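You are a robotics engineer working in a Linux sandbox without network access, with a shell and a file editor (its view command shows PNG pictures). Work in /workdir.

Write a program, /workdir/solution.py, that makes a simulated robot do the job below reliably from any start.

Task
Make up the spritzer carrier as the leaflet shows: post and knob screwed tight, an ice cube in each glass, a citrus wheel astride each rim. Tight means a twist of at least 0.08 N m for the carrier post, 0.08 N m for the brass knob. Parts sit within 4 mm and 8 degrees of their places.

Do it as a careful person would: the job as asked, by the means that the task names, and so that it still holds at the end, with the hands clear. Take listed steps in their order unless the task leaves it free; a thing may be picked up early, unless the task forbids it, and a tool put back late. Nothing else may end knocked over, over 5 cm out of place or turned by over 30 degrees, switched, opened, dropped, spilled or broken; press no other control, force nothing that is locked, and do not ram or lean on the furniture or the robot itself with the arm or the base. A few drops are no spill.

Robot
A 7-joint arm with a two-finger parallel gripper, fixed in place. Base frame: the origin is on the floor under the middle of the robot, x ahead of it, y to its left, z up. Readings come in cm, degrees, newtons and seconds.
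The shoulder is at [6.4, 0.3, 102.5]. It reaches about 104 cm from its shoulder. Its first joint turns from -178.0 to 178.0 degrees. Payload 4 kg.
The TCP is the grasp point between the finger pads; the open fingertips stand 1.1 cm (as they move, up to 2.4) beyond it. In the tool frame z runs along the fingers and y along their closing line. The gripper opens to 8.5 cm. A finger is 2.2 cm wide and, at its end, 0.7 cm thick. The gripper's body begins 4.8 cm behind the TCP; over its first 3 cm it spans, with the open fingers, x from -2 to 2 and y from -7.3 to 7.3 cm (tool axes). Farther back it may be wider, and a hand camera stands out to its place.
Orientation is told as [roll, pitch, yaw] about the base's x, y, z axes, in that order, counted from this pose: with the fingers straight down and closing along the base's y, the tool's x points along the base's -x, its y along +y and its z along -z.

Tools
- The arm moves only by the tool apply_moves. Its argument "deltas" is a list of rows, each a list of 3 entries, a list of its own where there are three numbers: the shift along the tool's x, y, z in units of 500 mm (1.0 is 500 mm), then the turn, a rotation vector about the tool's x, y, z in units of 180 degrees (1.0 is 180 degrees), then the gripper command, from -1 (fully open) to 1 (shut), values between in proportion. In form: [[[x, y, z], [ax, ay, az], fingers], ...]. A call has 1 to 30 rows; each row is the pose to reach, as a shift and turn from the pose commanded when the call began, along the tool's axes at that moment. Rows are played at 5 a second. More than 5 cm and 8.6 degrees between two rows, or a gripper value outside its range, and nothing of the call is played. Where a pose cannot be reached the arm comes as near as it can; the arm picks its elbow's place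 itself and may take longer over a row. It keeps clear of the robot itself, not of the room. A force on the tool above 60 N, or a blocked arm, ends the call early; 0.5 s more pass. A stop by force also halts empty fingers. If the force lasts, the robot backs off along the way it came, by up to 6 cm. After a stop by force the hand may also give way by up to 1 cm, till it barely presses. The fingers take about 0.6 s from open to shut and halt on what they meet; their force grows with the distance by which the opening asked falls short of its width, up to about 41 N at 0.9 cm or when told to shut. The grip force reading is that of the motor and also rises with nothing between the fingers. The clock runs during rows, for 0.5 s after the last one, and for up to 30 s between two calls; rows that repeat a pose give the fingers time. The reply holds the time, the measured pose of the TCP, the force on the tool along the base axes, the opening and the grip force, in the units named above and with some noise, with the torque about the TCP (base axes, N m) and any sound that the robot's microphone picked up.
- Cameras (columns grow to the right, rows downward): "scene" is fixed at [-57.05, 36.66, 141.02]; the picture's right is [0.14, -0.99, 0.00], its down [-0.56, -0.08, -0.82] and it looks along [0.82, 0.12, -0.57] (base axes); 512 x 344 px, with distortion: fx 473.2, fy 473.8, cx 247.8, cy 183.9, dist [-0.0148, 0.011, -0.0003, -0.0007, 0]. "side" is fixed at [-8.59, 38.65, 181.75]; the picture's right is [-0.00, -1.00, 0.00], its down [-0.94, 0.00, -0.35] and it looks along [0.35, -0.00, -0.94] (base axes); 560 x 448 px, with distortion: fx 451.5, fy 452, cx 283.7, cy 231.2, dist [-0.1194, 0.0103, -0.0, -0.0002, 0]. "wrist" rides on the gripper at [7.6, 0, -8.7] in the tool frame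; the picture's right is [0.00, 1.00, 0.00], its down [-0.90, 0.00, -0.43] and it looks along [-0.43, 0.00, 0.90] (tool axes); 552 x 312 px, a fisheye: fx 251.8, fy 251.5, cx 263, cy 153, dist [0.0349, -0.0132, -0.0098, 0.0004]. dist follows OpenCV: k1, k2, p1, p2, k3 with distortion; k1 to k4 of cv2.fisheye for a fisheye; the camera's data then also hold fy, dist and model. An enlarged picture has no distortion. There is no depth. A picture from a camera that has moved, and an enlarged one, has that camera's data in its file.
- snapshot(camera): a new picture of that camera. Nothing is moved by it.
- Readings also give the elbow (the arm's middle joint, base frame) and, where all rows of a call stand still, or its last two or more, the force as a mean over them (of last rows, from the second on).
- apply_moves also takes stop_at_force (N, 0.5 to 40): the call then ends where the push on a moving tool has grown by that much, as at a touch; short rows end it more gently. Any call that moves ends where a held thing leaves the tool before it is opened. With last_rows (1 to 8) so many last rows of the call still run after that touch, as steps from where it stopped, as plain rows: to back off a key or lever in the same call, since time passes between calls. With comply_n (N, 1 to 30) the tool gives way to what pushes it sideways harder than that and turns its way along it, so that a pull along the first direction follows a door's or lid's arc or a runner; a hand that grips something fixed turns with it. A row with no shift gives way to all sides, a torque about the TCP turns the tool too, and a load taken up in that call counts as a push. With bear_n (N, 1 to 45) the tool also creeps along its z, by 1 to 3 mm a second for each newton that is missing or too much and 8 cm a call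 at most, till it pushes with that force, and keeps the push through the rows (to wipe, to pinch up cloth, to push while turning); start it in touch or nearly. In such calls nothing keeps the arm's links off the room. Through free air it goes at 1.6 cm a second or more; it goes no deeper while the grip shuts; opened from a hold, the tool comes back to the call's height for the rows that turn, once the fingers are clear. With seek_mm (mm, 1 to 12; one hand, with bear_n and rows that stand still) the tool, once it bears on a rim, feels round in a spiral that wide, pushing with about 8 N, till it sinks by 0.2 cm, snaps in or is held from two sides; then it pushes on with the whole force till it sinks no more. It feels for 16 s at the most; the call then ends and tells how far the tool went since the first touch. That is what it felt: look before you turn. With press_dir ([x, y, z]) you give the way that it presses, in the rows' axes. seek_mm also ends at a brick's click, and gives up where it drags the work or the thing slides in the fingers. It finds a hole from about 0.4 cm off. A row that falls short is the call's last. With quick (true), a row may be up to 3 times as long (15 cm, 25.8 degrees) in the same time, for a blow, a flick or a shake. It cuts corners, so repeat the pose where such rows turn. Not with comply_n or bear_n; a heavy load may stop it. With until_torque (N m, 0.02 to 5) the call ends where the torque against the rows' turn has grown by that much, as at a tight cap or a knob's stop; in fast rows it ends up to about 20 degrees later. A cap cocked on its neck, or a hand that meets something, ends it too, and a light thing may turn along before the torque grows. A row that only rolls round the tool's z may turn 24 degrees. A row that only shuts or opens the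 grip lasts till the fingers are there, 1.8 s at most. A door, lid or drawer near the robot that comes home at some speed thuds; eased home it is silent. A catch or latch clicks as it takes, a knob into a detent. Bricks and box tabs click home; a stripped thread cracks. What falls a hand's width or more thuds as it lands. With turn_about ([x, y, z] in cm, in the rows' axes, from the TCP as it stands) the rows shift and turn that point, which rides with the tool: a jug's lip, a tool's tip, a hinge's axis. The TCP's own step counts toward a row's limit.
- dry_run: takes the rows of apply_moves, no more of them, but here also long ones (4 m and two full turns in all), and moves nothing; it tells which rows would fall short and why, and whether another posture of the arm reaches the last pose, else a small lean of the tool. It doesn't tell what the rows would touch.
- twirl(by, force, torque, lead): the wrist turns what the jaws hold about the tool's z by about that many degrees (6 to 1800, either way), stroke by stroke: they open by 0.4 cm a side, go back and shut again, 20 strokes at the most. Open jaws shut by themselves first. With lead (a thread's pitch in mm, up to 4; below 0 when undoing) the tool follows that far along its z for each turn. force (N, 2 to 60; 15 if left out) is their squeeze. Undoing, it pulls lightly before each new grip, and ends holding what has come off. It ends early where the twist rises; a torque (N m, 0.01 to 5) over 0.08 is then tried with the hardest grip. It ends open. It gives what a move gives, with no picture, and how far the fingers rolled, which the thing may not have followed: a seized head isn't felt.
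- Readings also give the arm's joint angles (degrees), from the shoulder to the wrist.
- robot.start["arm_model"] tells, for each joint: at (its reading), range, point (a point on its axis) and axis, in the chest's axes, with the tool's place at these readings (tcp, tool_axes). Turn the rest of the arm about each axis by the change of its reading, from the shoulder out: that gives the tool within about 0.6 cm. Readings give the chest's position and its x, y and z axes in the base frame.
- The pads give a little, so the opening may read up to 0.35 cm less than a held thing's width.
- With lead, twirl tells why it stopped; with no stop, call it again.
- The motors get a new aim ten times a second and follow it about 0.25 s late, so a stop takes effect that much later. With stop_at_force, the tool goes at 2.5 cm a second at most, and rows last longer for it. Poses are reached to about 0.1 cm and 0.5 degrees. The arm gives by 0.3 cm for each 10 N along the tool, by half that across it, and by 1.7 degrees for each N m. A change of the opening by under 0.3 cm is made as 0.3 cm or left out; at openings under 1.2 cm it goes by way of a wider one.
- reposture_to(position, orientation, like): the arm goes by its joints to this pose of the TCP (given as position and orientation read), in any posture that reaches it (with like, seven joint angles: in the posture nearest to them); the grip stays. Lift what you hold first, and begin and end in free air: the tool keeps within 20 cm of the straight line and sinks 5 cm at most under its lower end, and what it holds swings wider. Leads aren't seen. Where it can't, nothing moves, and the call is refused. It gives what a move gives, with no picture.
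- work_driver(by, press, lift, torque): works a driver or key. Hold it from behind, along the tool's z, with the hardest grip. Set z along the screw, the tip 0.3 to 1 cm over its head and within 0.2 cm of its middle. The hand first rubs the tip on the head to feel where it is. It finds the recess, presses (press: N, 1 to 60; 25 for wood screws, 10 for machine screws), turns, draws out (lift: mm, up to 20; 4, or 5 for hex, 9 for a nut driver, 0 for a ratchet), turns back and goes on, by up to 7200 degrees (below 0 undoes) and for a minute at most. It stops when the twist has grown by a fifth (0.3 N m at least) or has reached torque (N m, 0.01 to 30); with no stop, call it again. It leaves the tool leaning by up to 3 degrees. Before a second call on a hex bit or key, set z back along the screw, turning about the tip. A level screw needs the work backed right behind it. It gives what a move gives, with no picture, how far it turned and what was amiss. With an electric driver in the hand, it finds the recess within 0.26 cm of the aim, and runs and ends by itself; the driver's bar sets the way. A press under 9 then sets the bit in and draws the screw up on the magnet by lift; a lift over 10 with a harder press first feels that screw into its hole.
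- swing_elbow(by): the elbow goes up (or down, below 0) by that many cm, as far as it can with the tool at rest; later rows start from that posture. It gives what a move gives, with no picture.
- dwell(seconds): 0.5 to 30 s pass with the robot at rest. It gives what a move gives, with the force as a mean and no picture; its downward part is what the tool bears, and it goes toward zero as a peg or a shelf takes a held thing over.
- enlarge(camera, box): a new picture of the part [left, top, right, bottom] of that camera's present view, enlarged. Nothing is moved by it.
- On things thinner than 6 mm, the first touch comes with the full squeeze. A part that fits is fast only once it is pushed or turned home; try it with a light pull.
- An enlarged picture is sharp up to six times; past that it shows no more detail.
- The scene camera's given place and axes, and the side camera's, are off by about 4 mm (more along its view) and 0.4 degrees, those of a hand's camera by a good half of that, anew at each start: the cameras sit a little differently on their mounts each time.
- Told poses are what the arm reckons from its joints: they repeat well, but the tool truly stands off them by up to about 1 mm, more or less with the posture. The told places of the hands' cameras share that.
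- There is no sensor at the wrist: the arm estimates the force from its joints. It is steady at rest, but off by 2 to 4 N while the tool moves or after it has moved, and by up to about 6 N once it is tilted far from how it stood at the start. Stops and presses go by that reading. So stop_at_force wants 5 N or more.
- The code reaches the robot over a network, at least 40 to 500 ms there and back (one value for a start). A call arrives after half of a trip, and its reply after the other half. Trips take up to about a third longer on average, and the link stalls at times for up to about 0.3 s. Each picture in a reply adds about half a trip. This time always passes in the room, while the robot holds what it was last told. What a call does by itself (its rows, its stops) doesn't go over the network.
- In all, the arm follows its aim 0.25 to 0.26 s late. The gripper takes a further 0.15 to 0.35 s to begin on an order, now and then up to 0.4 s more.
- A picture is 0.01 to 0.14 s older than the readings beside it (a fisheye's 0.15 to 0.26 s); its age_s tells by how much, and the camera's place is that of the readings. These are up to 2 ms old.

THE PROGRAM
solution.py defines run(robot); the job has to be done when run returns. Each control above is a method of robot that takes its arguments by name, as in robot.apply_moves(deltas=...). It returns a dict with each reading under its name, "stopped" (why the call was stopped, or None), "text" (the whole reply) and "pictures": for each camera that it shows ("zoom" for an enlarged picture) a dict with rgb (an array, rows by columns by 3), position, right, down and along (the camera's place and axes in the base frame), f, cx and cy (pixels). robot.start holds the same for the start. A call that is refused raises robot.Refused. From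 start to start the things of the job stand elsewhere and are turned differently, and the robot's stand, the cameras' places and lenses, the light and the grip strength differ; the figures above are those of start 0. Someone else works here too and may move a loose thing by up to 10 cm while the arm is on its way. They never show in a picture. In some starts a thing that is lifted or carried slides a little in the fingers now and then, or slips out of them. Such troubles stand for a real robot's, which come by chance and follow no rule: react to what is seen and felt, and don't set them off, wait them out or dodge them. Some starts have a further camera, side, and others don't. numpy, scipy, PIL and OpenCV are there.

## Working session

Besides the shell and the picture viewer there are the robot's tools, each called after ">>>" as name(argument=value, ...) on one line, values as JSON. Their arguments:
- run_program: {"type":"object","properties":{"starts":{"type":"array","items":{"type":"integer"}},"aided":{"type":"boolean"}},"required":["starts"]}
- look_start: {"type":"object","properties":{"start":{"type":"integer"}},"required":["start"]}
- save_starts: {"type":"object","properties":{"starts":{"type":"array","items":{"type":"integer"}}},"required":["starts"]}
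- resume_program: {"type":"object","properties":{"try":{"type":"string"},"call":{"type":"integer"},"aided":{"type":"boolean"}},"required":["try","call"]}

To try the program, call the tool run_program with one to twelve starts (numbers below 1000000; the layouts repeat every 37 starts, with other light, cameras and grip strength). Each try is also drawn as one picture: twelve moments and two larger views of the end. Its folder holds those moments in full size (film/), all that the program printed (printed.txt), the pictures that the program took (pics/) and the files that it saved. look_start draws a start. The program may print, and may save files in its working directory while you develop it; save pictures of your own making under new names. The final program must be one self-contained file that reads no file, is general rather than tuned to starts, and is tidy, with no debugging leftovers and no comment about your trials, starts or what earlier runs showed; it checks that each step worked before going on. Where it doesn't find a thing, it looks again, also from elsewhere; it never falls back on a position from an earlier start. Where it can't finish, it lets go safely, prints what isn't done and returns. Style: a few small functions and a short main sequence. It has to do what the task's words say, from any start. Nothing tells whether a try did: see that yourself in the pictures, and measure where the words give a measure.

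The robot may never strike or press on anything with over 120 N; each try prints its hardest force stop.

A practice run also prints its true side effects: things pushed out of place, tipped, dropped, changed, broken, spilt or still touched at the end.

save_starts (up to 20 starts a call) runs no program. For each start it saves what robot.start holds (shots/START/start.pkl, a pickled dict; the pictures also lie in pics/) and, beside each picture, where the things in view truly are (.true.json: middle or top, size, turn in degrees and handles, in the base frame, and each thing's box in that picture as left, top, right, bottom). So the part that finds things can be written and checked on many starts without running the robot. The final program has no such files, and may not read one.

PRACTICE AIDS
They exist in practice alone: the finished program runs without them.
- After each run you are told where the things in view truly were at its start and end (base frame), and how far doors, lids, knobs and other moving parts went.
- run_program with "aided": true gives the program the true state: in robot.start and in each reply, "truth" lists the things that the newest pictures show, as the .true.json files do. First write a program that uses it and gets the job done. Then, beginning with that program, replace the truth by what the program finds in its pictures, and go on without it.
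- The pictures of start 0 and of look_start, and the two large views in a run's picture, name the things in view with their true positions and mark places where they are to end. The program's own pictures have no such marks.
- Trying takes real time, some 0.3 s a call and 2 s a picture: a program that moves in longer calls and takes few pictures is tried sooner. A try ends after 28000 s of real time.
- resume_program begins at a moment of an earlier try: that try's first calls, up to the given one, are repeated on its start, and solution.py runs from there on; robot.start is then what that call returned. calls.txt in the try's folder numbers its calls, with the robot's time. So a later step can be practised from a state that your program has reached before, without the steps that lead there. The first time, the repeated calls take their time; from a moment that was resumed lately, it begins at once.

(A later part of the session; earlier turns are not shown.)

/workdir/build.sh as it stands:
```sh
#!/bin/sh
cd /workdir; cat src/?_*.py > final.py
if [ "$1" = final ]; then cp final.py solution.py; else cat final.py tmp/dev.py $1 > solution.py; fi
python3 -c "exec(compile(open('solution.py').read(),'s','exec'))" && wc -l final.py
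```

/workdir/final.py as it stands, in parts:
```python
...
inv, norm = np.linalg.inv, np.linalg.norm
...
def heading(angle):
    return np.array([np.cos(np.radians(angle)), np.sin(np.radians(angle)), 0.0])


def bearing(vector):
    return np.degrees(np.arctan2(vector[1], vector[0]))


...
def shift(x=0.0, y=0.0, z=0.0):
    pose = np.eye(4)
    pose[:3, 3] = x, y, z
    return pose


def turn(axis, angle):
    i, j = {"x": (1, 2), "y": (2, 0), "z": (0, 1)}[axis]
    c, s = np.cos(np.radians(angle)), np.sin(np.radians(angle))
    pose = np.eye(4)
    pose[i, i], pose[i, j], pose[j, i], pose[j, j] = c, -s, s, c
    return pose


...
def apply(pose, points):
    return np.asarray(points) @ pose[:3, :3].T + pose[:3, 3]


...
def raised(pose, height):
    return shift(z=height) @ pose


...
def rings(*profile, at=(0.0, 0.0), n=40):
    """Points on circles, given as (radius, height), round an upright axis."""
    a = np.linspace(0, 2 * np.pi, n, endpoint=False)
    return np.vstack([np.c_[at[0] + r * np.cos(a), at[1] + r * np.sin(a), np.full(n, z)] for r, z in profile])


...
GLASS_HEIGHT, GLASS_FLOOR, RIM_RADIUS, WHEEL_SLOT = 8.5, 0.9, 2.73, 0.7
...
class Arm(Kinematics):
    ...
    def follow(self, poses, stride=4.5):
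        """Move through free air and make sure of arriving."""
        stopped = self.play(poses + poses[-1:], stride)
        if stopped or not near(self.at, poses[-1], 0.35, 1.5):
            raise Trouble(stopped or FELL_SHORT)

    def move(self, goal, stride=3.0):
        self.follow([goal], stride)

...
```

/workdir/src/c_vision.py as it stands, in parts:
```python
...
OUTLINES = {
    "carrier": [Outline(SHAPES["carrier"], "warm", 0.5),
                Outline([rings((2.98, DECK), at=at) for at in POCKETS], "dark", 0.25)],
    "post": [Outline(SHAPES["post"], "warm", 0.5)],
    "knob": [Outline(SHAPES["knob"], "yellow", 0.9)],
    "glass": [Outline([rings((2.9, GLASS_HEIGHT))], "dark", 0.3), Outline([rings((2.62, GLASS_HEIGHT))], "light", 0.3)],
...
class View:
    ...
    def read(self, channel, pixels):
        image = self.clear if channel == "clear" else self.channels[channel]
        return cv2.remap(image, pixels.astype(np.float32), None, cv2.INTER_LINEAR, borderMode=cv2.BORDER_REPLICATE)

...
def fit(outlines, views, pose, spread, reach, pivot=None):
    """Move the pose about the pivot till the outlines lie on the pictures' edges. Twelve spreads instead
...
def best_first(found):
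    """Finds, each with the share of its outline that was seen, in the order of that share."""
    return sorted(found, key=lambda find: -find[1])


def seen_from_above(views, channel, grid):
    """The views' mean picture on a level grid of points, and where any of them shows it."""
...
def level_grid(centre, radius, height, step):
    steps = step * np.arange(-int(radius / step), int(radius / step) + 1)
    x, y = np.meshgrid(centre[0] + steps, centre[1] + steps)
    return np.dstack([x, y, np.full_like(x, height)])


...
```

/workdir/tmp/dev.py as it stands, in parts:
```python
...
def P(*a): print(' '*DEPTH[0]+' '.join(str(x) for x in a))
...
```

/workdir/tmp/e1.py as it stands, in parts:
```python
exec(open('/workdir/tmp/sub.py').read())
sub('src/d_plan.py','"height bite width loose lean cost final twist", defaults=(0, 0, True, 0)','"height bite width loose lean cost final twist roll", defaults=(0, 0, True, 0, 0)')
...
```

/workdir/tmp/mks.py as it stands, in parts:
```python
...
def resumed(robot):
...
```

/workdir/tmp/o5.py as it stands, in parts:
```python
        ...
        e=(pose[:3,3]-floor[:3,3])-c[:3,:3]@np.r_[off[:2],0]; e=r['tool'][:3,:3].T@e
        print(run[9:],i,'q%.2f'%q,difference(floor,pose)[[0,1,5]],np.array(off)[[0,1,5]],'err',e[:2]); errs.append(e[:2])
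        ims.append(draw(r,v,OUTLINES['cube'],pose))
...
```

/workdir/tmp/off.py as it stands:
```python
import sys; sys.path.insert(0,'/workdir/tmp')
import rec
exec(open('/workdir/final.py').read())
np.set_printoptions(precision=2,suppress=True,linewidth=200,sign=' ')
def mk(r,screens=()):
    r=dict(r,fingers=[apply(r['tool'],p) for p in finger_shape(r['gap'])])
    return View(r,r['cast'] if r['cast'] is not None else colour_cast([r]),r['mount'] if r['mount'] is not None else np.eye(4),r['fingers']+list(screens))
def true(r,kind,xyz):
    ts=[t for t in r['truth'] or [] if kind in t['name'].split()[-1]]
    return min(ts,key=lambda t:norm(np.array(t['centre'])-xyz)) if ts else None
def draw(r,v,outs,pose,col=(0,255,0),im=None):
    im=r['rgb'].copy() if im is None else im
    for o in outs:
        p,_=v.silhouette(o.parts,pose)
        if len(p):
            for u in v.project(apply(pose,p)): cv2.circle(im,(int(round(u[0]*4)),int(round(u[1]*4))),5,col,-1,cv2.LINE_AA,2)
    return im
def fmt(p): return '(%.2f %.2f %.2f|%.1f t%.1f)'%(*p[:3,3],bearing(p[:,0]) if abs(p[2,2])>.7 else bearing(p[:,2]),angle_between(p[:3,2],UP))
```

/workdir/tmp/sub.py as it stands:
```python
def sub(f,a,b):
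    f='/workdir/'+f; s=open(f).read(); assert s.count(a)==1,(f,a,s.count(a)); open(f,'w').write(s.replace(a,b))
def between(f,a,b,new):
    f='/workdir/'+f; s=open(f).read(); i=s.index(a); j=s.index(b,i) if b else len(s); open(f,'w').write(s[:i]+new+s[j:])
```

```bash
cd /workdir && python3 - <<'E'
exec(open('tmp/sub.py').read())
between('tmp/o5.py',"        starts=","        e=(pose",'''        ring=rings((2.62,GLASS_HEIGHT),(2.9,GLASS_HEIGHT)).reshape(2,40,3)
        segs=[apply(g,ring[:,[k-1,k]].reshape(4,3)) for k in range(40)]
        v=mk(r,segs)
        grid=apply(floor,level_grid((0,0),2.0,1.4,0.05)); pl=seen_from_above([v],'berry',grid)[0]
        sc=ndimage.gaussian_filter(pl,10); b=grid[np.unravel_index(sc.argmax(),sc.shape)]; bl=apply(inv(floor),b)
        eb=r['tool'][:3,:3].T@(floor[:3,:3]@np.r_[bl[:2],0]-c[:3,:3]@np.r_[off[:2],0])
        starts=[floor@shift(*(rad*heading(a)))@turn('z',off[5]) for rad,a in [(0,0)]+[(0.5,a) for a in range(0,360,90)]]
        F=best_first(fit(OUTLINES['cube'],[v],s,(0.5,0.5,0,0,0,1),0.5) for s in starts); pose,q=F[0]
''')
sub('tmp/o5.py',"'err',e[:2])","'err',e[:2],'berry',eb[:2])")
E
python3 tmp/o5.py
```

```text
130 62 q0.53 [ 0.24  0.95  4.18] [ 0.37  0.    3.74] err [ 0.95 -0.13] berry [ 1.45 -0.17]
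130 67 q0.48 [-0.74 -0.08  3.99] [-0.67 -0.08  3.78] err [ 0.    0.07] berry [ 0.87  0.33]
130 72 q0.61 [ 0.7   0.    2.97] [-0.43  0.05  3.49] err [ 1.13  0.05] berry [ 0.53  0.  ]
130 77 q0.63 [ 0.75 -0.    3.2 ] [-0.33 -0.01  3.69] err [ 1.08 -0.01] berry [ 0.73 -0.11]
130 94 q0.69 [ 0.78  0.49  2.56] [-0.31  0.5   3.42] err [ 1.09  0.01] berry [ 0.81 -0.1 ]
130 99 q0.67 [-0.19 -0.73  3.6 ] [-0.17  0.41  3.27] err [ 1.14  0.02] berry [ 0.96  0.18]
130 104 q0.53 [ 0.14 -1.33  4.37] [ 0.24 -0.74  4.54] err [ 0.59  0.1 ] berry [ 1.26  0.14]
130 109 q0.52 [ 0.16 -0.64  3.58] [ 0.23 -0.61  3.72] err [-0.07  0.03] berry [ 0.87  0.14]
130 114 q0.52 [-0.26  0.55 -0.21] [-0.19  0.57  0.02] err [-0.07  0.02] berry [ 0.79 -0.13]
130 119 q0.55 [-0.1  -0.86  0.09] [-0.11  0.23 -0.43] err [ 1.09 -0.02] berry [ 0.93  0.14]
112 66 q0.57 [ 0.02  0.47 -0.46] [ 0.08  0.52 -0.42] err [-0.06  0.05] berry [ 1.92 -0.28]
112 71 q0.59 [-0.05  0.12 -0.06] [ 0.02  0.18  0.28] err [-0.07  0.06] berry [ 1.63 -0.32]
132 71 q0.53 [ 0.23 -0.9   4.53] [ 0.28  0.09  5.19] err [ 0.99  0.05] berry [ 1.04 -0.12]
88 43 q0.53 [ 0.93 -0.07  4.19] [-0.02 -0.02  4.66] err [ 0.95  0.06] berry [ 0.92  0.08]
89 45 q0.62 [-0.09 -0.66  3.65] [-0.02 -0.72  3.69] err [-0.06  0.07] berry [ 0.62 -0.13]
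89 50 q0.54 [ 1.02 -0.32  4.41] [ 0.09 -0.44  3.95] err [ 0.93 -0.12] berry [ 1.91  0.26]
89 55 q0.55 [ 0.94 -0.05  3.81] [-0.08 -0.09  3.62] err [ 1.02 -0.05] berry [ 1.53  0.16]
89 72 q0.60 [  0.83  -0.09 -15.86] [ -0.38   0.18 -15.98] err [ 1.21  0.27] berry [ 0.93  0.08]
89 77 q0.56 [ -0.37   0.18 -15.87] [ -0.38   0.12 -16.06] err [ 0.01 -0.06] berry [ 0.93  0.07]
89 82 q0.51 [ -0.03  -0.09 -16.18] [ -0.09  -0.08 -16.25] err [-0.06 -0.01] berry [ 0.71  0.18]
90 43 q0.46 [-0.01  0.24 -5.74] [-0.01  0.24 -5.68] err [ 0. -0.] berry [ 2.01 -0.16]
90 54 q0.31 [  0.41   0.25 -43.73] [  0.51   0.63 -43.58] err [-0.1   0.38] berry [ 1.49  0.33]
90 59 q0.42 [  0.14   0.58  44.53] [  0.25   0.43  44.69] err [ 0.15 -0.11] berry [ 1.57  0.19]
90 64 q0.37 [  0.23   0.66  45.01] [  0.26   0.4   44.92] err [ 0.26 -0.03] berry [ 1.6   0.14]
90 69 q0.23 [ 0.   -0.11 44.54] [-0.02  0.01 44.54] err [-0.12  0.02] berry [ 0.89  0.07]
90 80 q0.44 [ 0.4  -0.73  9.48] [ 0.27 -0.6   9.76] err [ 0.14  0.12] berry [ 1.74  0.  ]
90 85 q0.52 [ 0.08 -0.56  9.46] [ 0.12 -0.39  9.92] err [-0.05  0.17] berry [ 1.23  0.07]
90 90 q0.52 [-0.1   0.77  9.66] [-0.02 -0.32 10.06] err [ 1.09 -0.08] berry [ 0.47  0.02]
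90 95 q0.48 [-0.07  0.96 10.21] [  0.05   0.01  10.29] err [ 0.95 -0.12] berry [ 0.59 -0.05]
92 51 q0.51 [-0.29  0.06  5.13] [-0.23  0.09  5.28] err [-0.06  0.03] berry [ 0.88 -0.16]
92 60 q0.56 [ 1.01 -0.06 -6.31] [ 0.14 -0.02 -6.68] err [ 0.87  0.04] berry [ 1.86 -0.02]
84 68 q0.50 [ 0.07 -1.02 -0.81] [ 0.19 -0.11 -0.19] err [ 0.91  0.11] berry [ 1.89 -0.01]
84 77 q0.58 [ 0.44 -0.75  6.62] [ 0.38  0.35  7.42] err [ 1.1  -0.06] berry [ 1.2  -0.42]
84 82 q0.42 [ 0.37  0.24  6.02] [ 0.42  0.29  6.94] err [-0.05  0.05] berry [ 1.53 -0.11]
84 87 q0.50 [ 0.13  0.23  6.81] [ 0.08  0.23  6.86] err [-0.05 -0.  ] berry [ 1.38 -0.28]
[ 0.48  0.03] [ 0.52  0.1 ]
```

```bash
cd /workdir && grep -n -A12 "^ shake_ice" runs/056_start130/log.txt | head -14 | cut -c1-140; python3 tmp/mks.py 056_start130 60; cat > tmp/y3.py <<'E'
def _run(robot):
    job=resumed(robot); sc=job.scene; arm=job.arm; arm.gap=0
    arm.follow([raised(arm.aim,h) for h in (1,3,5,8,11,14,17,20)]); top=arm.aim
    def off():
        T=robot.enlarge(camera='wrist',box=[230,120,300,190])['truth']
        g=min((t for t in T if 'glass' in t['name']),key=lambda t:-t['centre'][2]); c=min((t for t in T if 'cube' in t['name']),key=lambda t:-t['centre'][2])
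        return np.array(c['centre'][:2])-g['centre'][:2]
    C=[(12.5,.7,6),(12,.7,8),(12,1.0,5),(11,1.0,8),(11,1.3,5),(13,.7,3)]; res={c:[] for c in C}
    for k in range(14):
      for c in C:
        base=top@turn('z',np.random.uniform(-25,25)); arm.move(base); base=arm.aim
        def go(d,tilt,jerk,n):
            hinge=shift(*base[:3,3])@turn('z',d)
            steps=[(s,0) for s in (.35,.65,.85,.95,1,1)]+[(1,jerk),(1,0),(1,0)]*n+[(s,0) for s in (.8,.4,0)]
            arm.follow([hinge@shift(j)@turn('y',s*tilt)@inv(hinge)@base for s,j in steps])
        go(np.random.uniform(0,360),16.5,.7,1); o=off(); d=bearing(-o)
        go(d,*c); o2=off(); res[c].append((o2-o)@heading(d)[:2]); P('SH',c,'%.2f %.2f %.2f'%(norm(o),res[c][-1],norm(o2)))
    for c in C: P('RES',c,np.sort(res[c]))
E
cat tmp/s.py tmp/y3.py > tmp/x.py; ./build.sh tmp/x.py
```

```text
326: shake_ice 
327-  close_on glass (46.80 48.20 75.20|23.3 t0.0) cost 0.5 (6.7, 1.7, 5.8, 7.6, 0, 0.0, True, 0, 0)
328-   #211 apply_m 8  t 745.5 r328 [46.79, 48.21, 96.54] F [-0.3, -1.3, 0.9] gap 8.53 0.0 q45,50,-12,44,9,85,59 
329-   #212 apply_m 4  t 747.3 r328 [46.83, 48.17, 91.18] F [-0.9, 0.4, 0.1] gap 8.53 0.0 q44,51,-12,52,10,77,58 
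330-   #213 pic60 [191, 54, 334, 197]
331-   -> sight 0.92 [ 46.87  48.19  79.45] 
332-   #214 apply_m 2  t 750.0 r330 [46.85, 48.2, 89.59] F [-1.0, 0.4, 1.0] gap 7.64 0.0 q44,52,-12,53,10,75,58 
333-   #215 apply_m 15 {'stop_at_force': 6} t 754.0 r330 [46.84, 48.2, 82.15] F [-0.6, -0.1, 1.6] gap 7.64 0.0 q44,56,-12,59,11,65,57 
334-   #216 apply_m 5  t 756.4 r331 [46.83, 48.22, 82.17] F [-0.4, 0.0, 1.2] gap 5.77 34.5 q44,56,-12,59,11,65,57 
335-  #217 apply_m 26  t 762.6 r334 [46.83, 48.19, 86.41] F [-1.1, 1.1, -1.7] gap 5.77 34.8 q44,53,-11,56,9,70,58 
336-  put 
337-   line_up 
338-    #218 apply_m 2  t 764.1 r335 [46.82, 48.19, 87.26] F [-0.8, 1.1, -2.9] gap 5.77 34.4 q44,52,-11,56,9,71,58 
--
1488 final.py
```

>>> resume_program(try="056_start130", call=216, aided=true)

```text
start 130: the program ran to its end; ended at 763 s after 3 calls; force stops 0; side effects: sp glass is still touched; picture: runs/057_start130/film.png
truly, at the start (base frame, cm): spritzer carrier middle [44.0, 41.1, 76.0], turned 29.0 degrees; spritzer glass middle [36.4, 23.8, 78.2], turned 107.0 degrees; berry ice cube middle [51.3, 13.4, 75.9], turned -37.0 degrees; lime wheel middle [64.3, 26.7, 76.9], turned 54.0 degrees; spritzer glass middle [15.0, 60.1, 78.2], turned -56.0 degrees; berry ice cube middle [56.4, 10.4, 75.9], turned -33.0 degrees; lemon wheel middle [68.5, 23.7, 76.9], turned 54.0 degrees; spritzer glass middle [28.9, 51.4, 78.2], turned 86.0 degrees; berry ice cube middle [54.3, 18.6, 75.9], turned -29.0 degrees; lime wheel middle [72.7, 20.7, 76.9], turned 54.0 degrees; spritzer glass middle [22.8, 38.5, 78.2], turned -135.0 degrees; berry ice cube middle [59.5, 15.5, 75.9], turned -25.0 degrees; lemon wheel middle [76.9, 17.6, 76.9], turned 54.0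 degrees; carrier post middle [44.3, 62.0, 75.4], turned -47.0 degrees; brass knob middle [32.9, 63.8, 75.6], turned -121.0 degrees; ice dish middle [55.4, 14.5, 74.6], turned -31.0 degrees
truly, at the end (base frame, cm): spritzer carrier middle [43.9, 41.1, 76.0], turned 23.0 degrees; spritzer glass middle [36.9, 44.0, 79.4], turned -140.0 degrees; berry ice cube middle [51.3, 13.4, 75.9], turned -37.0 degrees; lime wheel middle [64.3, 26.7, 76.9], turned 54.0 degrees; spritzer glass middle [41.2, 34.1, 79.4], turned -27.0 degrees; berry ice cube middle [56.4, 10.4, 75.9], turned -33.0 degrees; lemon wheel middle [68.5, 23.7, 76.9], turned 54.0 degrees; spritzer glass middle [46.7, 47.8, 99.4], turned 18.0 degrees; berry ice cube middle [54.3, 18.6, 75.9], turned -29.0 degrees; lime wheel middle [72.7, 20.7, 76.9], turned 54.0 degrees; spritzer glass middle [51.0, 38.4, 79.4], turned -112.0 degrees; berry ice cube middle [47.3, 47.8, 97.4], turned -64.0 degrees; lemon wheel middle [76.9, 17.6, 76.9], turned 54.0 degrees; carrier post middle [43.9, 41.1, 83.6], turned 164.0 degrees; brass knob middle [43.9, 41.1, 91.0], turned -30.0 degrees; leaflet middle [63.6, 62.3, 87.3], turned -45.0 degrees
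2 done 3 s <run_path>.Trouble: the arm fell short []
```

```bash
cd /workdir && r=$(ls -d runs/* | tail -1); echo $r; grep "RES\|TROUBLE\|Error" $r/log.txt; grep -c "^SH" $r/log.txt
```

```text
runs/057_start130
0
```

```bash
cd /workdir && sed -i 's/arm.follow(\[raised(arm.aim,h) for h in (1,3,5,8,11,14,17,20)\]); top=arm.aim/arm.follow([arm.lifted(arm.aim,h) for h in (1,3,5,8,11,14,17,20)]); arm.move(shift(-10,-10,0)@arm.aim); top=arm.aim/' tmp/y3.py; cat tmp/s.py tmp/y3.py > tmp/x.py; ./build.sh tmp/x.py
```

```text
1488 final.py
```

>>> resume_program(try="056_start130", call=216, aided=true)

```text
start 130: the program ran to its end; ended at 1917 s after 450 calls; force stops 0; side effects: sp glass is still touched; picture: runs/058_start130/film.png
truly, at the start (base frame, cm): spritzer carrier middle [44.0, 41.1, 76.0], turned 29.0 degrees; spritzer glass middle [36.4, 23.8, 78.2], turned 107.0 degrees; berry ice cube middle [51.3, 13.4, 75.9], turned -37.0 degrees; lime wheel middle [64.3, 26.7, 76.9], turned 54.0 degrees; spritzer glass middle [15.0, 60.1, 78.2], turned -56.0 degrees; berry ice cube middle [56.4, 10.4, 75.9], turned -33.0 degrees; lemon wheel middle [68.5, 23.7, 76.9], turned 54.0 degrees; spritzer glass middle [28.9, 51.4, 78.2], turned 86.0 degrees; berry ice cube middle [54.3, 18.6, 75.9], turned -29.0 degrees; lime wheel middle [72.7, 20.7, 76.9], turned 54.0 degrees; spritzer glass middle [22.8, 38.5, 78.2], turned -135.0 degrees; berry ice cube middle [59.5, 15.5, 75.9], turned -25.0 degrees; lemon wheel middle [76.9, 17.6, 76.9], turned 54.0 degrees; carrier post middle [44.3, 62.0, 75.4], turned -47.0 degrees; brass knob middle [32.9, 63.8, 75.6], turned -121.0 degrees; ice dish middle [55.4, 14.5, 74.6], turned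 -31.0 degrees
truly, at the end (base frame, cm): spritzer carrier middle [43.9, 41.1, 76.0], turned 23.0 degrees; spritzer glass middle [36.9, 44.0, 79.4], turned -140.0 degrees; berry ice cube middle [51.3, 13.4, 75.9], turned -37.0 degrees; lime wheel middle [64.3, 26.7, 76.9], turned 54.0 degrees; spritzer glass middle [41.2, 34.1, 79.4], turned -27.0 degrees; berry ice cube middle [56.4, 10.4, 75.9], turned -33.0 degrees; lemon wheel middle [68.5, 23.7, 76.9], turned 54.0 degrees; spritzer glass middle [36.9, 38.0, 96.6], turned 0.0 degrees; berry ice cube middle [54.3, 18.6, 75.9], turned -29.0 degrees; lime wheel middle [72.7, 20.7, 76.9], turned 54.0 degrees; spritzer glass middle [51.0, 38.4, 79.4], turned -112.0 degrees; berry ice cube middle [36.9, 38.4, 94.6], turned -85.0 degrees; lemon wheel middle [76.9, 17.6, 76.9], turned 54.0 degrees; carrier post middle [43.9, 41.1, 83.6], turned 164.0 degrees; brass knob middle [43.9, 41.1, 91.0], turned -30.0 degrees; leaflet middle [63.6, 62.3, 87.3], turned -45.0 degrees
2 done 739 s  []
```

```bash
cd /workdir && r=$(ls -d runs/* | tail -1); echo $r; grep "RES\|TROUBLE\|Error" $r/log.txt; grep -c "^SH" $r/log.txt
```

```text
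runs/058_start130
RES (12.5, 0.7, 6) [-0.1   0.08  0.1   0.1   0.1   0.13  0.13  0.14  0.2   0.21  0.22  0.27  0.56  0.92]
RES (12, 0.7, 8) [ 0.03  0.04  0.07  0.08  0.09  0.14  0.14  0.2   0.21  0.28  0.3   0.31  0.36  0.4 ]
RES (12, 1.0, 5) [ 0.14  0.19  0.22  0.33  0.4   0.41  0.45  0.51  0.58  0.59  0.67  1.1   1.3   1.44]
RES (11, 1.0, 8) [ 0.    0.04  0.08  0.08  0.14  0.2   0.2   0.34  0.36  0.45  0.63  0.64  0.67  0.81]
RES (11, 1.3, 5) [ 0.14  0.22  0.31  0.36  0.39  0.49  0.5   0.71  0.81  0.81  1.04  1.08  1.12  1.27]
RES (13, 0.7, 3) [ 0.09  0.1   0.1   0.12  0.2   0.21  0.28  0.3   0.31  0.32  0.36  0.36  0.81  1.12]
84
```

```bash
cd /workdir && for r in runs/03[2-9]*/log.txt runs/04*/log.txt runs/050*/log.txt runs/056*/log.txt; do grep -h "CHAOS drop\|left the tool.*\|-> adopt" $r | grep -v "in row 5" | sed -E 's/ +/ /g; s/.*r[0-9]+ (\[[^]]*\]).*left the tool.*/SLIP \1/; s/TRUE.*//' | cut -c1-75 | tr '\n' '|' | sed "s#^#${r:5:12} #"; echo; done | grep . | cut -c1-900
```

```text
032_start9/l  -> adopt knob [ 15.93 42.98 75.82] (15.34 44.75 74.98|-71.4 t65.8) | -> adopt lime [ 27.23 61.45 74.4 ] (27.23 61.45 74.40|150.0 t90.0) |SLIP [31.86, 66.22, 85.19]| -> adopt glass [ 31.86 66.22 78.25] (31.86 66.22 74.00|0.0 t0.0) | -> adopt glass [ 19.5 51.36 76.98] (21.28 55.22 77.14|-114.7 t92.1) |
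034_start45/  -> adopt glass [ 20.07 53.27 78.25] (20.07 53.27 74.00|0.0 t0.0) |
043_start85/  -> adopt post [ 35.11 59.69 75.45] (30.45 64.94 75.60|-48.4 t91.2) |
044_start54/ SLIP [45.95, 36.63, 80.38]| -> adopt post [ 46.73 36.2 75.41] (52.96 32.95 75.57|152.4 t91.3) |
044_start59/  -> adopt glass [ 13.48 50.16 78.25] (13.48 50.16 74.00|0.0 t0.0) |
047_start66/  CHAOS drop cube [ 52.52 14.07 99.69]| -> adopt cube [ 53.71 15.45 75.9 ] (53.71 15.45 74.50|50.4 t0.0) | CHAOS drop cube [ 43.64 23.54 99.72]| -> adopt cube [ 43.65 23.49 75.4 ] (43.65 23.49 74.00|46.5 t0.0) |
047_start67/  -> adopt glass [ 29.41 63.33 78.25] (29.41 63.33 74.00|0.0 t0.0) | CHAOS drop cube [ 56.08 23.4 97.36]| -> adopt cube [ 56.2 23.41 75.9 ] (56.20 23.41 74.50|31.6 t0.0) | CHAOS drop cube [ 46.1 40.85 100.14]| -> adopt cube [ 52.83 41.82 75.4 ] (52.83 41.82 74.00|62.9 t0.0) | CHAOS drop wheel [ 60.6 41.29 90.71]| -> adopt lime [ 60.89 41.49 76.95] (60.89 41.49 76.95|33.4 t0.0) | CHAOS drop wheel [ 57.54 39.77 101.59]| -> adopt lemon [ 50.81 36.25 74.4 ] (50.81 36.25 74.40|-170.0 t90.0) |
050_start84/ SLIP [22.7, 48.14, 94.33]| -> adopt glass [ 31.28 49.46 76.96] (27.15 48.51 76.58|13.0 t85.0) |
050_start90/ SLIP [56.65, 33.43, 92.93]| -> adopt lime [ 62.39 31.4 74.4 ] (62.39 31.40 74.40|-6.0 t90.0) |
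056_start130  -> adopt glass [ 15.97 52.67 78.25] (15.97 52.67 74.00|0.0 t0.0) |SLIP [60.74, 32.22, 92.06]| -> adopt lemon [ 63.09 29.96 76.95] (63.09 29.96 76.95|25.6 t0.0) |
056_start132  -> adopt post [ 2.43 84.64 75.47] (7.00 89.98 75.57|-130.5 t90.8) |
056_start134 SLIP [15.85, 44.76, 94.39]|
```

```bash
cd /workdir && cat build.sh && wc -l src/* && cat src/f_scene.py
```

```text
#!/bin/sh
cd /workdir; cat src/?_*.py > final.py
if [ "$1" = final ]; then cp final.py solution.py; else cat final.py tmp/dev.py $1 > solution.py; fi
python3 -c "exec(compile(open('solution.py').read(),'s','exec'))" && wc -l final.py
  103 src/a_geom.py
   57 src/b_shapes.py
  263 src/c_vision.py
  295 src/d_plan.py
  116 src/e_arm.py
  289 src/f_scene.py
  365 src/g_job.py
 1488 total


# ---------------------------------------------------------------- what is where

class Thing:
    def __init__(self, kind, pose, look=None):
        self.kind, self.pose, self.look, self.flavour = kind, pose, look, None

    @property
    def parts(self):
        return [apply(self.pose, part) for part in SHAPES[self.kind]]

    @property
    def points(self):
        return np.vstack(self.parts)

    @property
    def middle(self):
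        return self.points.mean(axis=0)

    @property
    def surround(self):
        """Points round the thing that a picture of it should take in."""
        return np.vstack([self.points, self.middle + rings((np.ptp(self.points[:, :2], axis=0).max() / 2 + 2.5, 0))])

    def is_still_there(self, views, within):
        """Fit the pose to new views; tells whether the thing is seen, and within that distance of where it was."""
        before = self.middle
        pivot = shift(*before) @ turn("z", bearing((self.pose @ inv(self.look.rest))[:, 0]))
        self.pose, share = fit(self.look.outlines, views, self.pose, self.look.play, max(self.look.blur, 0.6), pivot)
        return share > FAIR and norm(self.middle - before) < within


class Place:
    """Where the leaflet puts a thing, in the carrier's frame, and from over which pocket it is seen.
    It is filled once the thing is there, and done once that is tight or sits true."""

    def __init__(self, kind, offset, pocket=0, flavour=None):
        self.kind, self.offset, self.pocket, self.flavour = kind, offset, pocket, flavour
        self.name = f"{flavour or ''} {kind}".strip()
        self.filled, self.done, self.seen, self.corrections = False, False, None, 0


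def leaflet_places():
    """Limes go on one diagonal and lemons on the other, each pointing to its corner of the carrier."""
    places = [Place("post", shift(z=DECK)), Place("knob", shift(z=DECK + POST_HEIGHT))]
    for k, pocket in enumerate(POCKETS):
        glass = shift(*pocket, POCKET_FLOOR)
        astride = turn("z", bearing(pocket)) @ shift(RIM_RADIUS, 0, GLASS_HEIGHT - WHEEL_SLOT)
        places += [Place("glass", glass, k), Place("cube", glass @ shift(z=GLASS_FLOOR), k),
                   Place("wheel", glass @ astride, k, ("lime", "lemon")[k % 2])]
    return places


STUDS = {"post": rings((0.36, DECK), (0.36, DECK + CARRIER_STUD)),
         "knob": rings((0.36, DECK + POST_HEIGHT), (0.36, DECK + POST_HEIGHT + POST_STUD))}
SUPPORTS = {"cube": "dish", "wheel": "rack"}
SURVEY = [(0, 42, 0), (-30, 42, 0), (-30, 62, 20), (-8, 62, 20), (14, 62, 20), (36, 62, 20), (30, 42, 0)]
WIDER_SURVEY = [(48, 52, 10), (24, 66, 25), (3, 52, 10), (-20, 66, 25), (-45, 52, 10)]
SURVEY_HEIGHT = TABLE + 36
TRUE_ENOUGH = 0.3


class Scene:
    """Finds the things with the hand's camera and keeps track of them."""

    def __init__(self, arm):
        self.arm, self.cast, self.mount, self.first_sights = arm, None, None, {}
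        self.carrier, self.leaflet, self.area, self.loose, self.supports = None, None, None, [], []
        self.places, self.begun = leaflet_places(), set()
        overview = arm.robot.start["pictures"]["scene"]
        position, along = np.array(overview["position"]), np.array(overview["along"])
        self.azimuth = bearing(position + along * (TABLE - position[2]) / along[2] - arm.shoulder)

    def ahead(self, distance, aside=0.0, height=TABLE):
        return np.r_[self.arm.shoulder[:2], height] + distance * heading(self.azimuth + aside)

    def target(self, place):
        return self.carrier.pose @ place.offset

    def seat(self, place):
        """The place of the glass that goes with this cube or wheel."""
        return next(other for other in self.places if (other.kind, other.pocket) == ("glass", place.pocket))

    def undone(self):
        return [place for place in self.places if not place.done]

    def placed(self):
        return [Thing(place.kind, self.target(place)) for place in self.places if place.filled]

    def space(self, ignore=lambda thing: False):
        things = [self.carrier, self.leaflet] + self.supports + self.loose + self.placed()
        return Space(self.arm, [thing for thing in things if not ignore(thing)])

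    def view(self, picture, screens=()):
        mount = np.eye(4) if self.mount is None else self.mount
        return View(picture, self.cast, mount, picture["fingers"] + list(screens))

    def look(self, points=None, screens=()):
        return self.view(self.arm.picture(points), screens)

    def tour(self, stations, points=None):
        """Pictures from above the table, each station as (turn aside, distance, lean)."""
        arm, pictures = self.arm, []
        for aside, distance, lean in stations:
            pose = shift(*self.ahead(distance, aside, SURVEY_HEIGHT)) @ hand(self.azimuth + aside, lean)
            if not pictures:
                if self.carrier:
                    with suppress(Trouble):
                        arm.travel(pose, self.space())
                arm.reposture(pose)
            arm.follow(arm.between(arm.aim, pose))
            pictures.append(arm.picture(points))
        return pictures

    def survey(self):
        """Look over the whole table, and again from elsewhere if something is missing."""
        pictures, ready = [], False
        for stations in (SURVEY, WIDER_SURVEY):
            for station, picture in zip(stations, self.tour(stations)):
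                pictures.append(dict(picture, earlier=self.first_sights.setdefault(station, picture["rgb"])))
            self.cast = colour_cast(pictures) if self.cast is None else self.cast
            ready = ready or self.find_carrier(pictures)
            if ready and self.find_parts(pictures):
                return
        if not ready:
            raise Trouble("the carrier was not found")

    def find_carrier(self, pictures):
        if self.mount is not None:
            self.track_carrier(pictures, radius=25)
            self.inspect([place for place in self.places if place.kind in self.begun])
            return True
        views = [self.view(picture) for picture in pictures]
        found = search(LOOKS["carrier"], views, self.ahead(52), 45, 3)
        if found and found[0][1] > LIKELY:
            self.carrier, self.leaflet = Thing("carrier", found[0][0]), self.find_leaflet(views)
            self.calibrate(views)
        return self.mount is not None

    def track_carrier(self, pictures, screens=(), radius=3, slack=0.0):
        """Follow the carrier if it has shifted or turned by more than the slack, keeping its pockets' identity."""
        look, before = LOOKS["carrier"], self.carrier.pose

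        def refit(pose):
            pose = closest_spin("carrier", pose, before)
            hidden = [apply(pose @ inv(before), part) for thing in self.placed() for part in thing.parts]
            return fit(look.outlines, [self.view(p, [*screens, *hidden]) for p in pictures], pose, FLAT, 0.8)

        found = [refit(before)]
        if found[0][1] < 0.7:
            rough = look._replace(outlines=look.outlines[:1], signs=look.signs[:1])
            views = [self.view(picture, screens) for picture in pictures]
            found += [refit(pose) for pose, _ in search(rough, views, before[:, 3], radius, 2)]
        pose, share = best_first(found)[0]
        if share < FAIR:
            raise Trouble("the carrier is no longer where it was")
        if not near(before, pose, slack, 4 * slack):
            self.carrier.pose = pose

    def find_leaflet(self, views):
        look = LOOKS["leaflet"]._replace(yaws=self.azimuth - 90 + np.arange(-32, 33, 4))
        found = [fit(look.outlines, views, pose, FLAT, 5.0) for pose, _ in search(look, views, self.ahead(72), 22, 6)]
        if not found:
            raise Trouble("the leaflet was not found")
        return Thing("leaflet", best_first(found)[0][0])

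    def picture_over(self, pocket):
        """A picture of the carrier with the camera straight above one of its pockets."""
        arm, spot = self.arm, apply(self.carrier.pose, np.r_[POCKETS[pocket], 33])
        ahead = bearing(spot - arm.shoulder)
        side = ahead + np.clip(wrap(bearing(spot - self.carrier.middle) - ahead), -135, 135)
        arm.gap = OPEN
        arm.travel(arm.lifted(shift(*spot) @ hand(side, 12) @ shift(*-arm.camera[:3, 3]), 0), self.space())
        return arm.picture(self.carrier.points)

    def pictures_over(self, pockets):
        ahead = bearing(self.carrier.middle - self.arm.shoulder) - bearing(self.carrier.pose[:, 0])
        return {k: self.picture_over(k) for k in sorted(pockets, key=lambda k: wrap(bearing(POCKETS[k]) - ahead))}

    def inspect(self, places):
        """See from above which of these places hold their things."""
        pictures = self.pictures_over({place.pocket for place in places})
        if pictures:
            self.track_carrier(pictures.values())
        for place in places:
            self.judge(place, self.view(pictures[place.pocket]))

    def judge(self, place, view):
        """Note whether the place is filled, and whether the thing sits well within 4 mm and 8 degrees of it."""
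        target, outlines = self.target(place), OUTLINES[place.kind]
        if place.kind == "post":
            outlines = [Outline(SHAPES["post"][-1:], "yellow", 0.6)]
        spread, starts = {"glass": ((0.3, 0.3, 0.1, 0, 0, 0), [np.eye(4)]),
                          "cube": ((0.5, 0.5, 0, 0, 0, 15), [turn("z", yaw) for yaw in (0, 30, -30)]),
                          "wheel": ((0.3, 0.3, 0.1, 0, 0, 5), [np.eye(4)])
                          }.get(place.kind, ((0.05, 0.05, 0.5, 0, 0, 0), [shift(z=0.4)]))
        pose, share = best_first(fit(outlines, [view], target @ start, spread, 0.7) for start in starts)[0]
        place.seen = closest_spin(place.kind, pose, target)
        if place.kind in STUDS:
            place.filled = place.done or share > LIKELY
        else:
            leeway = min(TRUE_ENOUGH + 0.01 * place.corrections, 0.36)
            place.filled = share > SURE
            place.done = place.filled and (place.done or near(place.seen, target, leeway, 5.5))

    def calibrate(self, views):
        """Look at the carrier from four sides, to fit both its pose and the camera's true mount."""
        close = [self.view(picture) for picture in self.pictures_over(range(4)).values()]
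        self.carrier.pose, _ = fit(OUTLINES["carrier"], close + views, self.carrier.pose, FLAT + (0.25,) * 6, 0.8)
        self.mount = close[0].mount
        grid = apply(self.carrier.pose, level_grid((0, 0), 9, DECK, 0.2))
        along_y, along_x = np.gradient(ndimage.gaussian_filter(seen_from_above(close, "light", grid)[0], 2))
        if np.median(abs(along_x)) > np.median(abs(along_y)):
            self.carrier.pose = self.carrier.pose @ turn("z", 90)

    def missing(self, kind):
        return (sum(place.kind == kind and not place.filled for place in self.places)
                - sum(thing.kind == kind for thing in self.loose))

    def find_parts(self, pictures):
        """Find the things that are still to be placed; tells whether all of them were seen."""
        views, kinds = [self.view(picture) for picture in pictures], ("post", "cube", "wheel", "knob", "glass")
        self.loose = [thing for thing in self.loose if thing.is_still_there(views, 0.4)
                      and all(norm(thing.middle - other.middle) > 1.5 for other in self.placed())]
        if self.area is None:
            for kind in kinds:
                for thing, share in self.candidates(kind, [LOOKS[kind]], views):
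                    if self.missing(kind) > 0 and share > FAIR and self.is_free(thing):
                        self.adopt(thing, views)
            self.area = np.vstack([self.carrier.points, self.leaflet.points[:4], *(t.middle for t in self.loose)])
        for kind in kinds:
            if self.missing(kind) > 0:
                self.find_strays(kind, pictures)
        return all(self.missing(kind) <= 0 for kind in kinds)

    def candidates(self, kind, looks, views, centre=None, radius=55):
        centre, count = (self.ahead(52), 12) if centre is None else (centre, 2)
        return best_first((Thing(kind, pose, look), share) for look in looks
                          for pose, share in search(look, views, centre, radius, count))

    def is_free(self, thing):
        """Whether no known thing takes up this one's room; the carrier's deck may bear it."""
        on_deck = thing.points[:, 2].min() > TABLE + DECK - 0.6
        over_deck = abs(apply(inv(self.carrier.pose), thing.middle)[:2]).max() < 9.8
        others = Space(self.arm, [self.leaflet] + self.loose + self.placed()).points
        at_hand = self.area is None or outside(self.area, thing.middle) < 15
        return at_hand and on_deck == over_deck and norm((others - thing.middle)[:, :2], axis=1).min() > 1.2

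    def adopt(self, thing, views):
        """Note a thing that was found, and the rack or dish under it."""
        if thing.kind in SUPPORTS and thing.look is LOOKS[thing.kind]:
            self.supports.append(Thing(SUPPORTS[thing.kind], thing.pose))
        elif thing.kind == "wheel":
            thing.pose = find_slot(views, thing.pose)
        elif thing.kind == "glass" and thing.pose[2, 2] < 0.5:
            thing.pose = find_foot(views, thing.pose)
        if thing.kind == "wheel":
            flesh = apply(thing.pose, [[(-1.0, 0, 1.0), (0, 0, 1.5), (1.0, 0, 1.0)]])
            thing.flavour = "lime" if seen_from_above(views, "red", flesh)[0].mean() < -0.12 else "lemon"
        self.loose.append(thing)

    def find_strays(self, kind, pictures):
        """Seek things that were moved or have fallen, and make sure of each in close pictures from all sides."""
        looks = [LOOKS[kind]] * (kind in SUPPORTS) + ON_TABLE[kind]
        on_deck = [look._replace(rest=raised(look.rest, DECK), height=look.height + DECK) for look in ON_TABLE[kind]]
        known = [self.leaflet] + self.supports + self.loose + self.placed()
        screens = [part for thing in known if thing.kind != SUPPORTS.get(kind) for part in thing.parts]
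        found = (self.candidates(kind, looks, [self.view(p, screens + self.carrier.parts) for p in pictures])
                 + self.candidates(kind, on_deck, [self.view(p, screens) for p in pictures], self.carrier.middle, 12))
        found = (thing for thing, share in best_first(found) if share > 0.2 and self.is_free(thing))
        for rough in islice(found, 4):
            views = [self.view(picture, screens) for picture in self.tour(SURVEY, rough.surround)]
            for thing, share in self.candidates(kind, looks + on_deck, views, rough.middle, 2.5)[:1]:
                if share > SURE and self.is_free(thing):
                    self.adopt(thing, views)
            if self.missing(kind) <= 0:
                return

    def sight(self, thing):
        """Measure a loose thing anew from where the hand is."""
        if not thing.is_still_there([self.look(thing.surround)], 0.8):
            raise Trouble(f"the {thing.kind} is no longer where it was")


def closest_spin(kind, pose, like):
    """The pose, turned about the thing's axis without making a difference, that is closest to another."""
    spin = bearing((inv(pose) @ like)[:, 0])
    return pose @ turn("z", spin if SYMMETRY[kind] < 90 else round(spin / SYMMETRY[kind]) * SYMMETRY[kind])
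```

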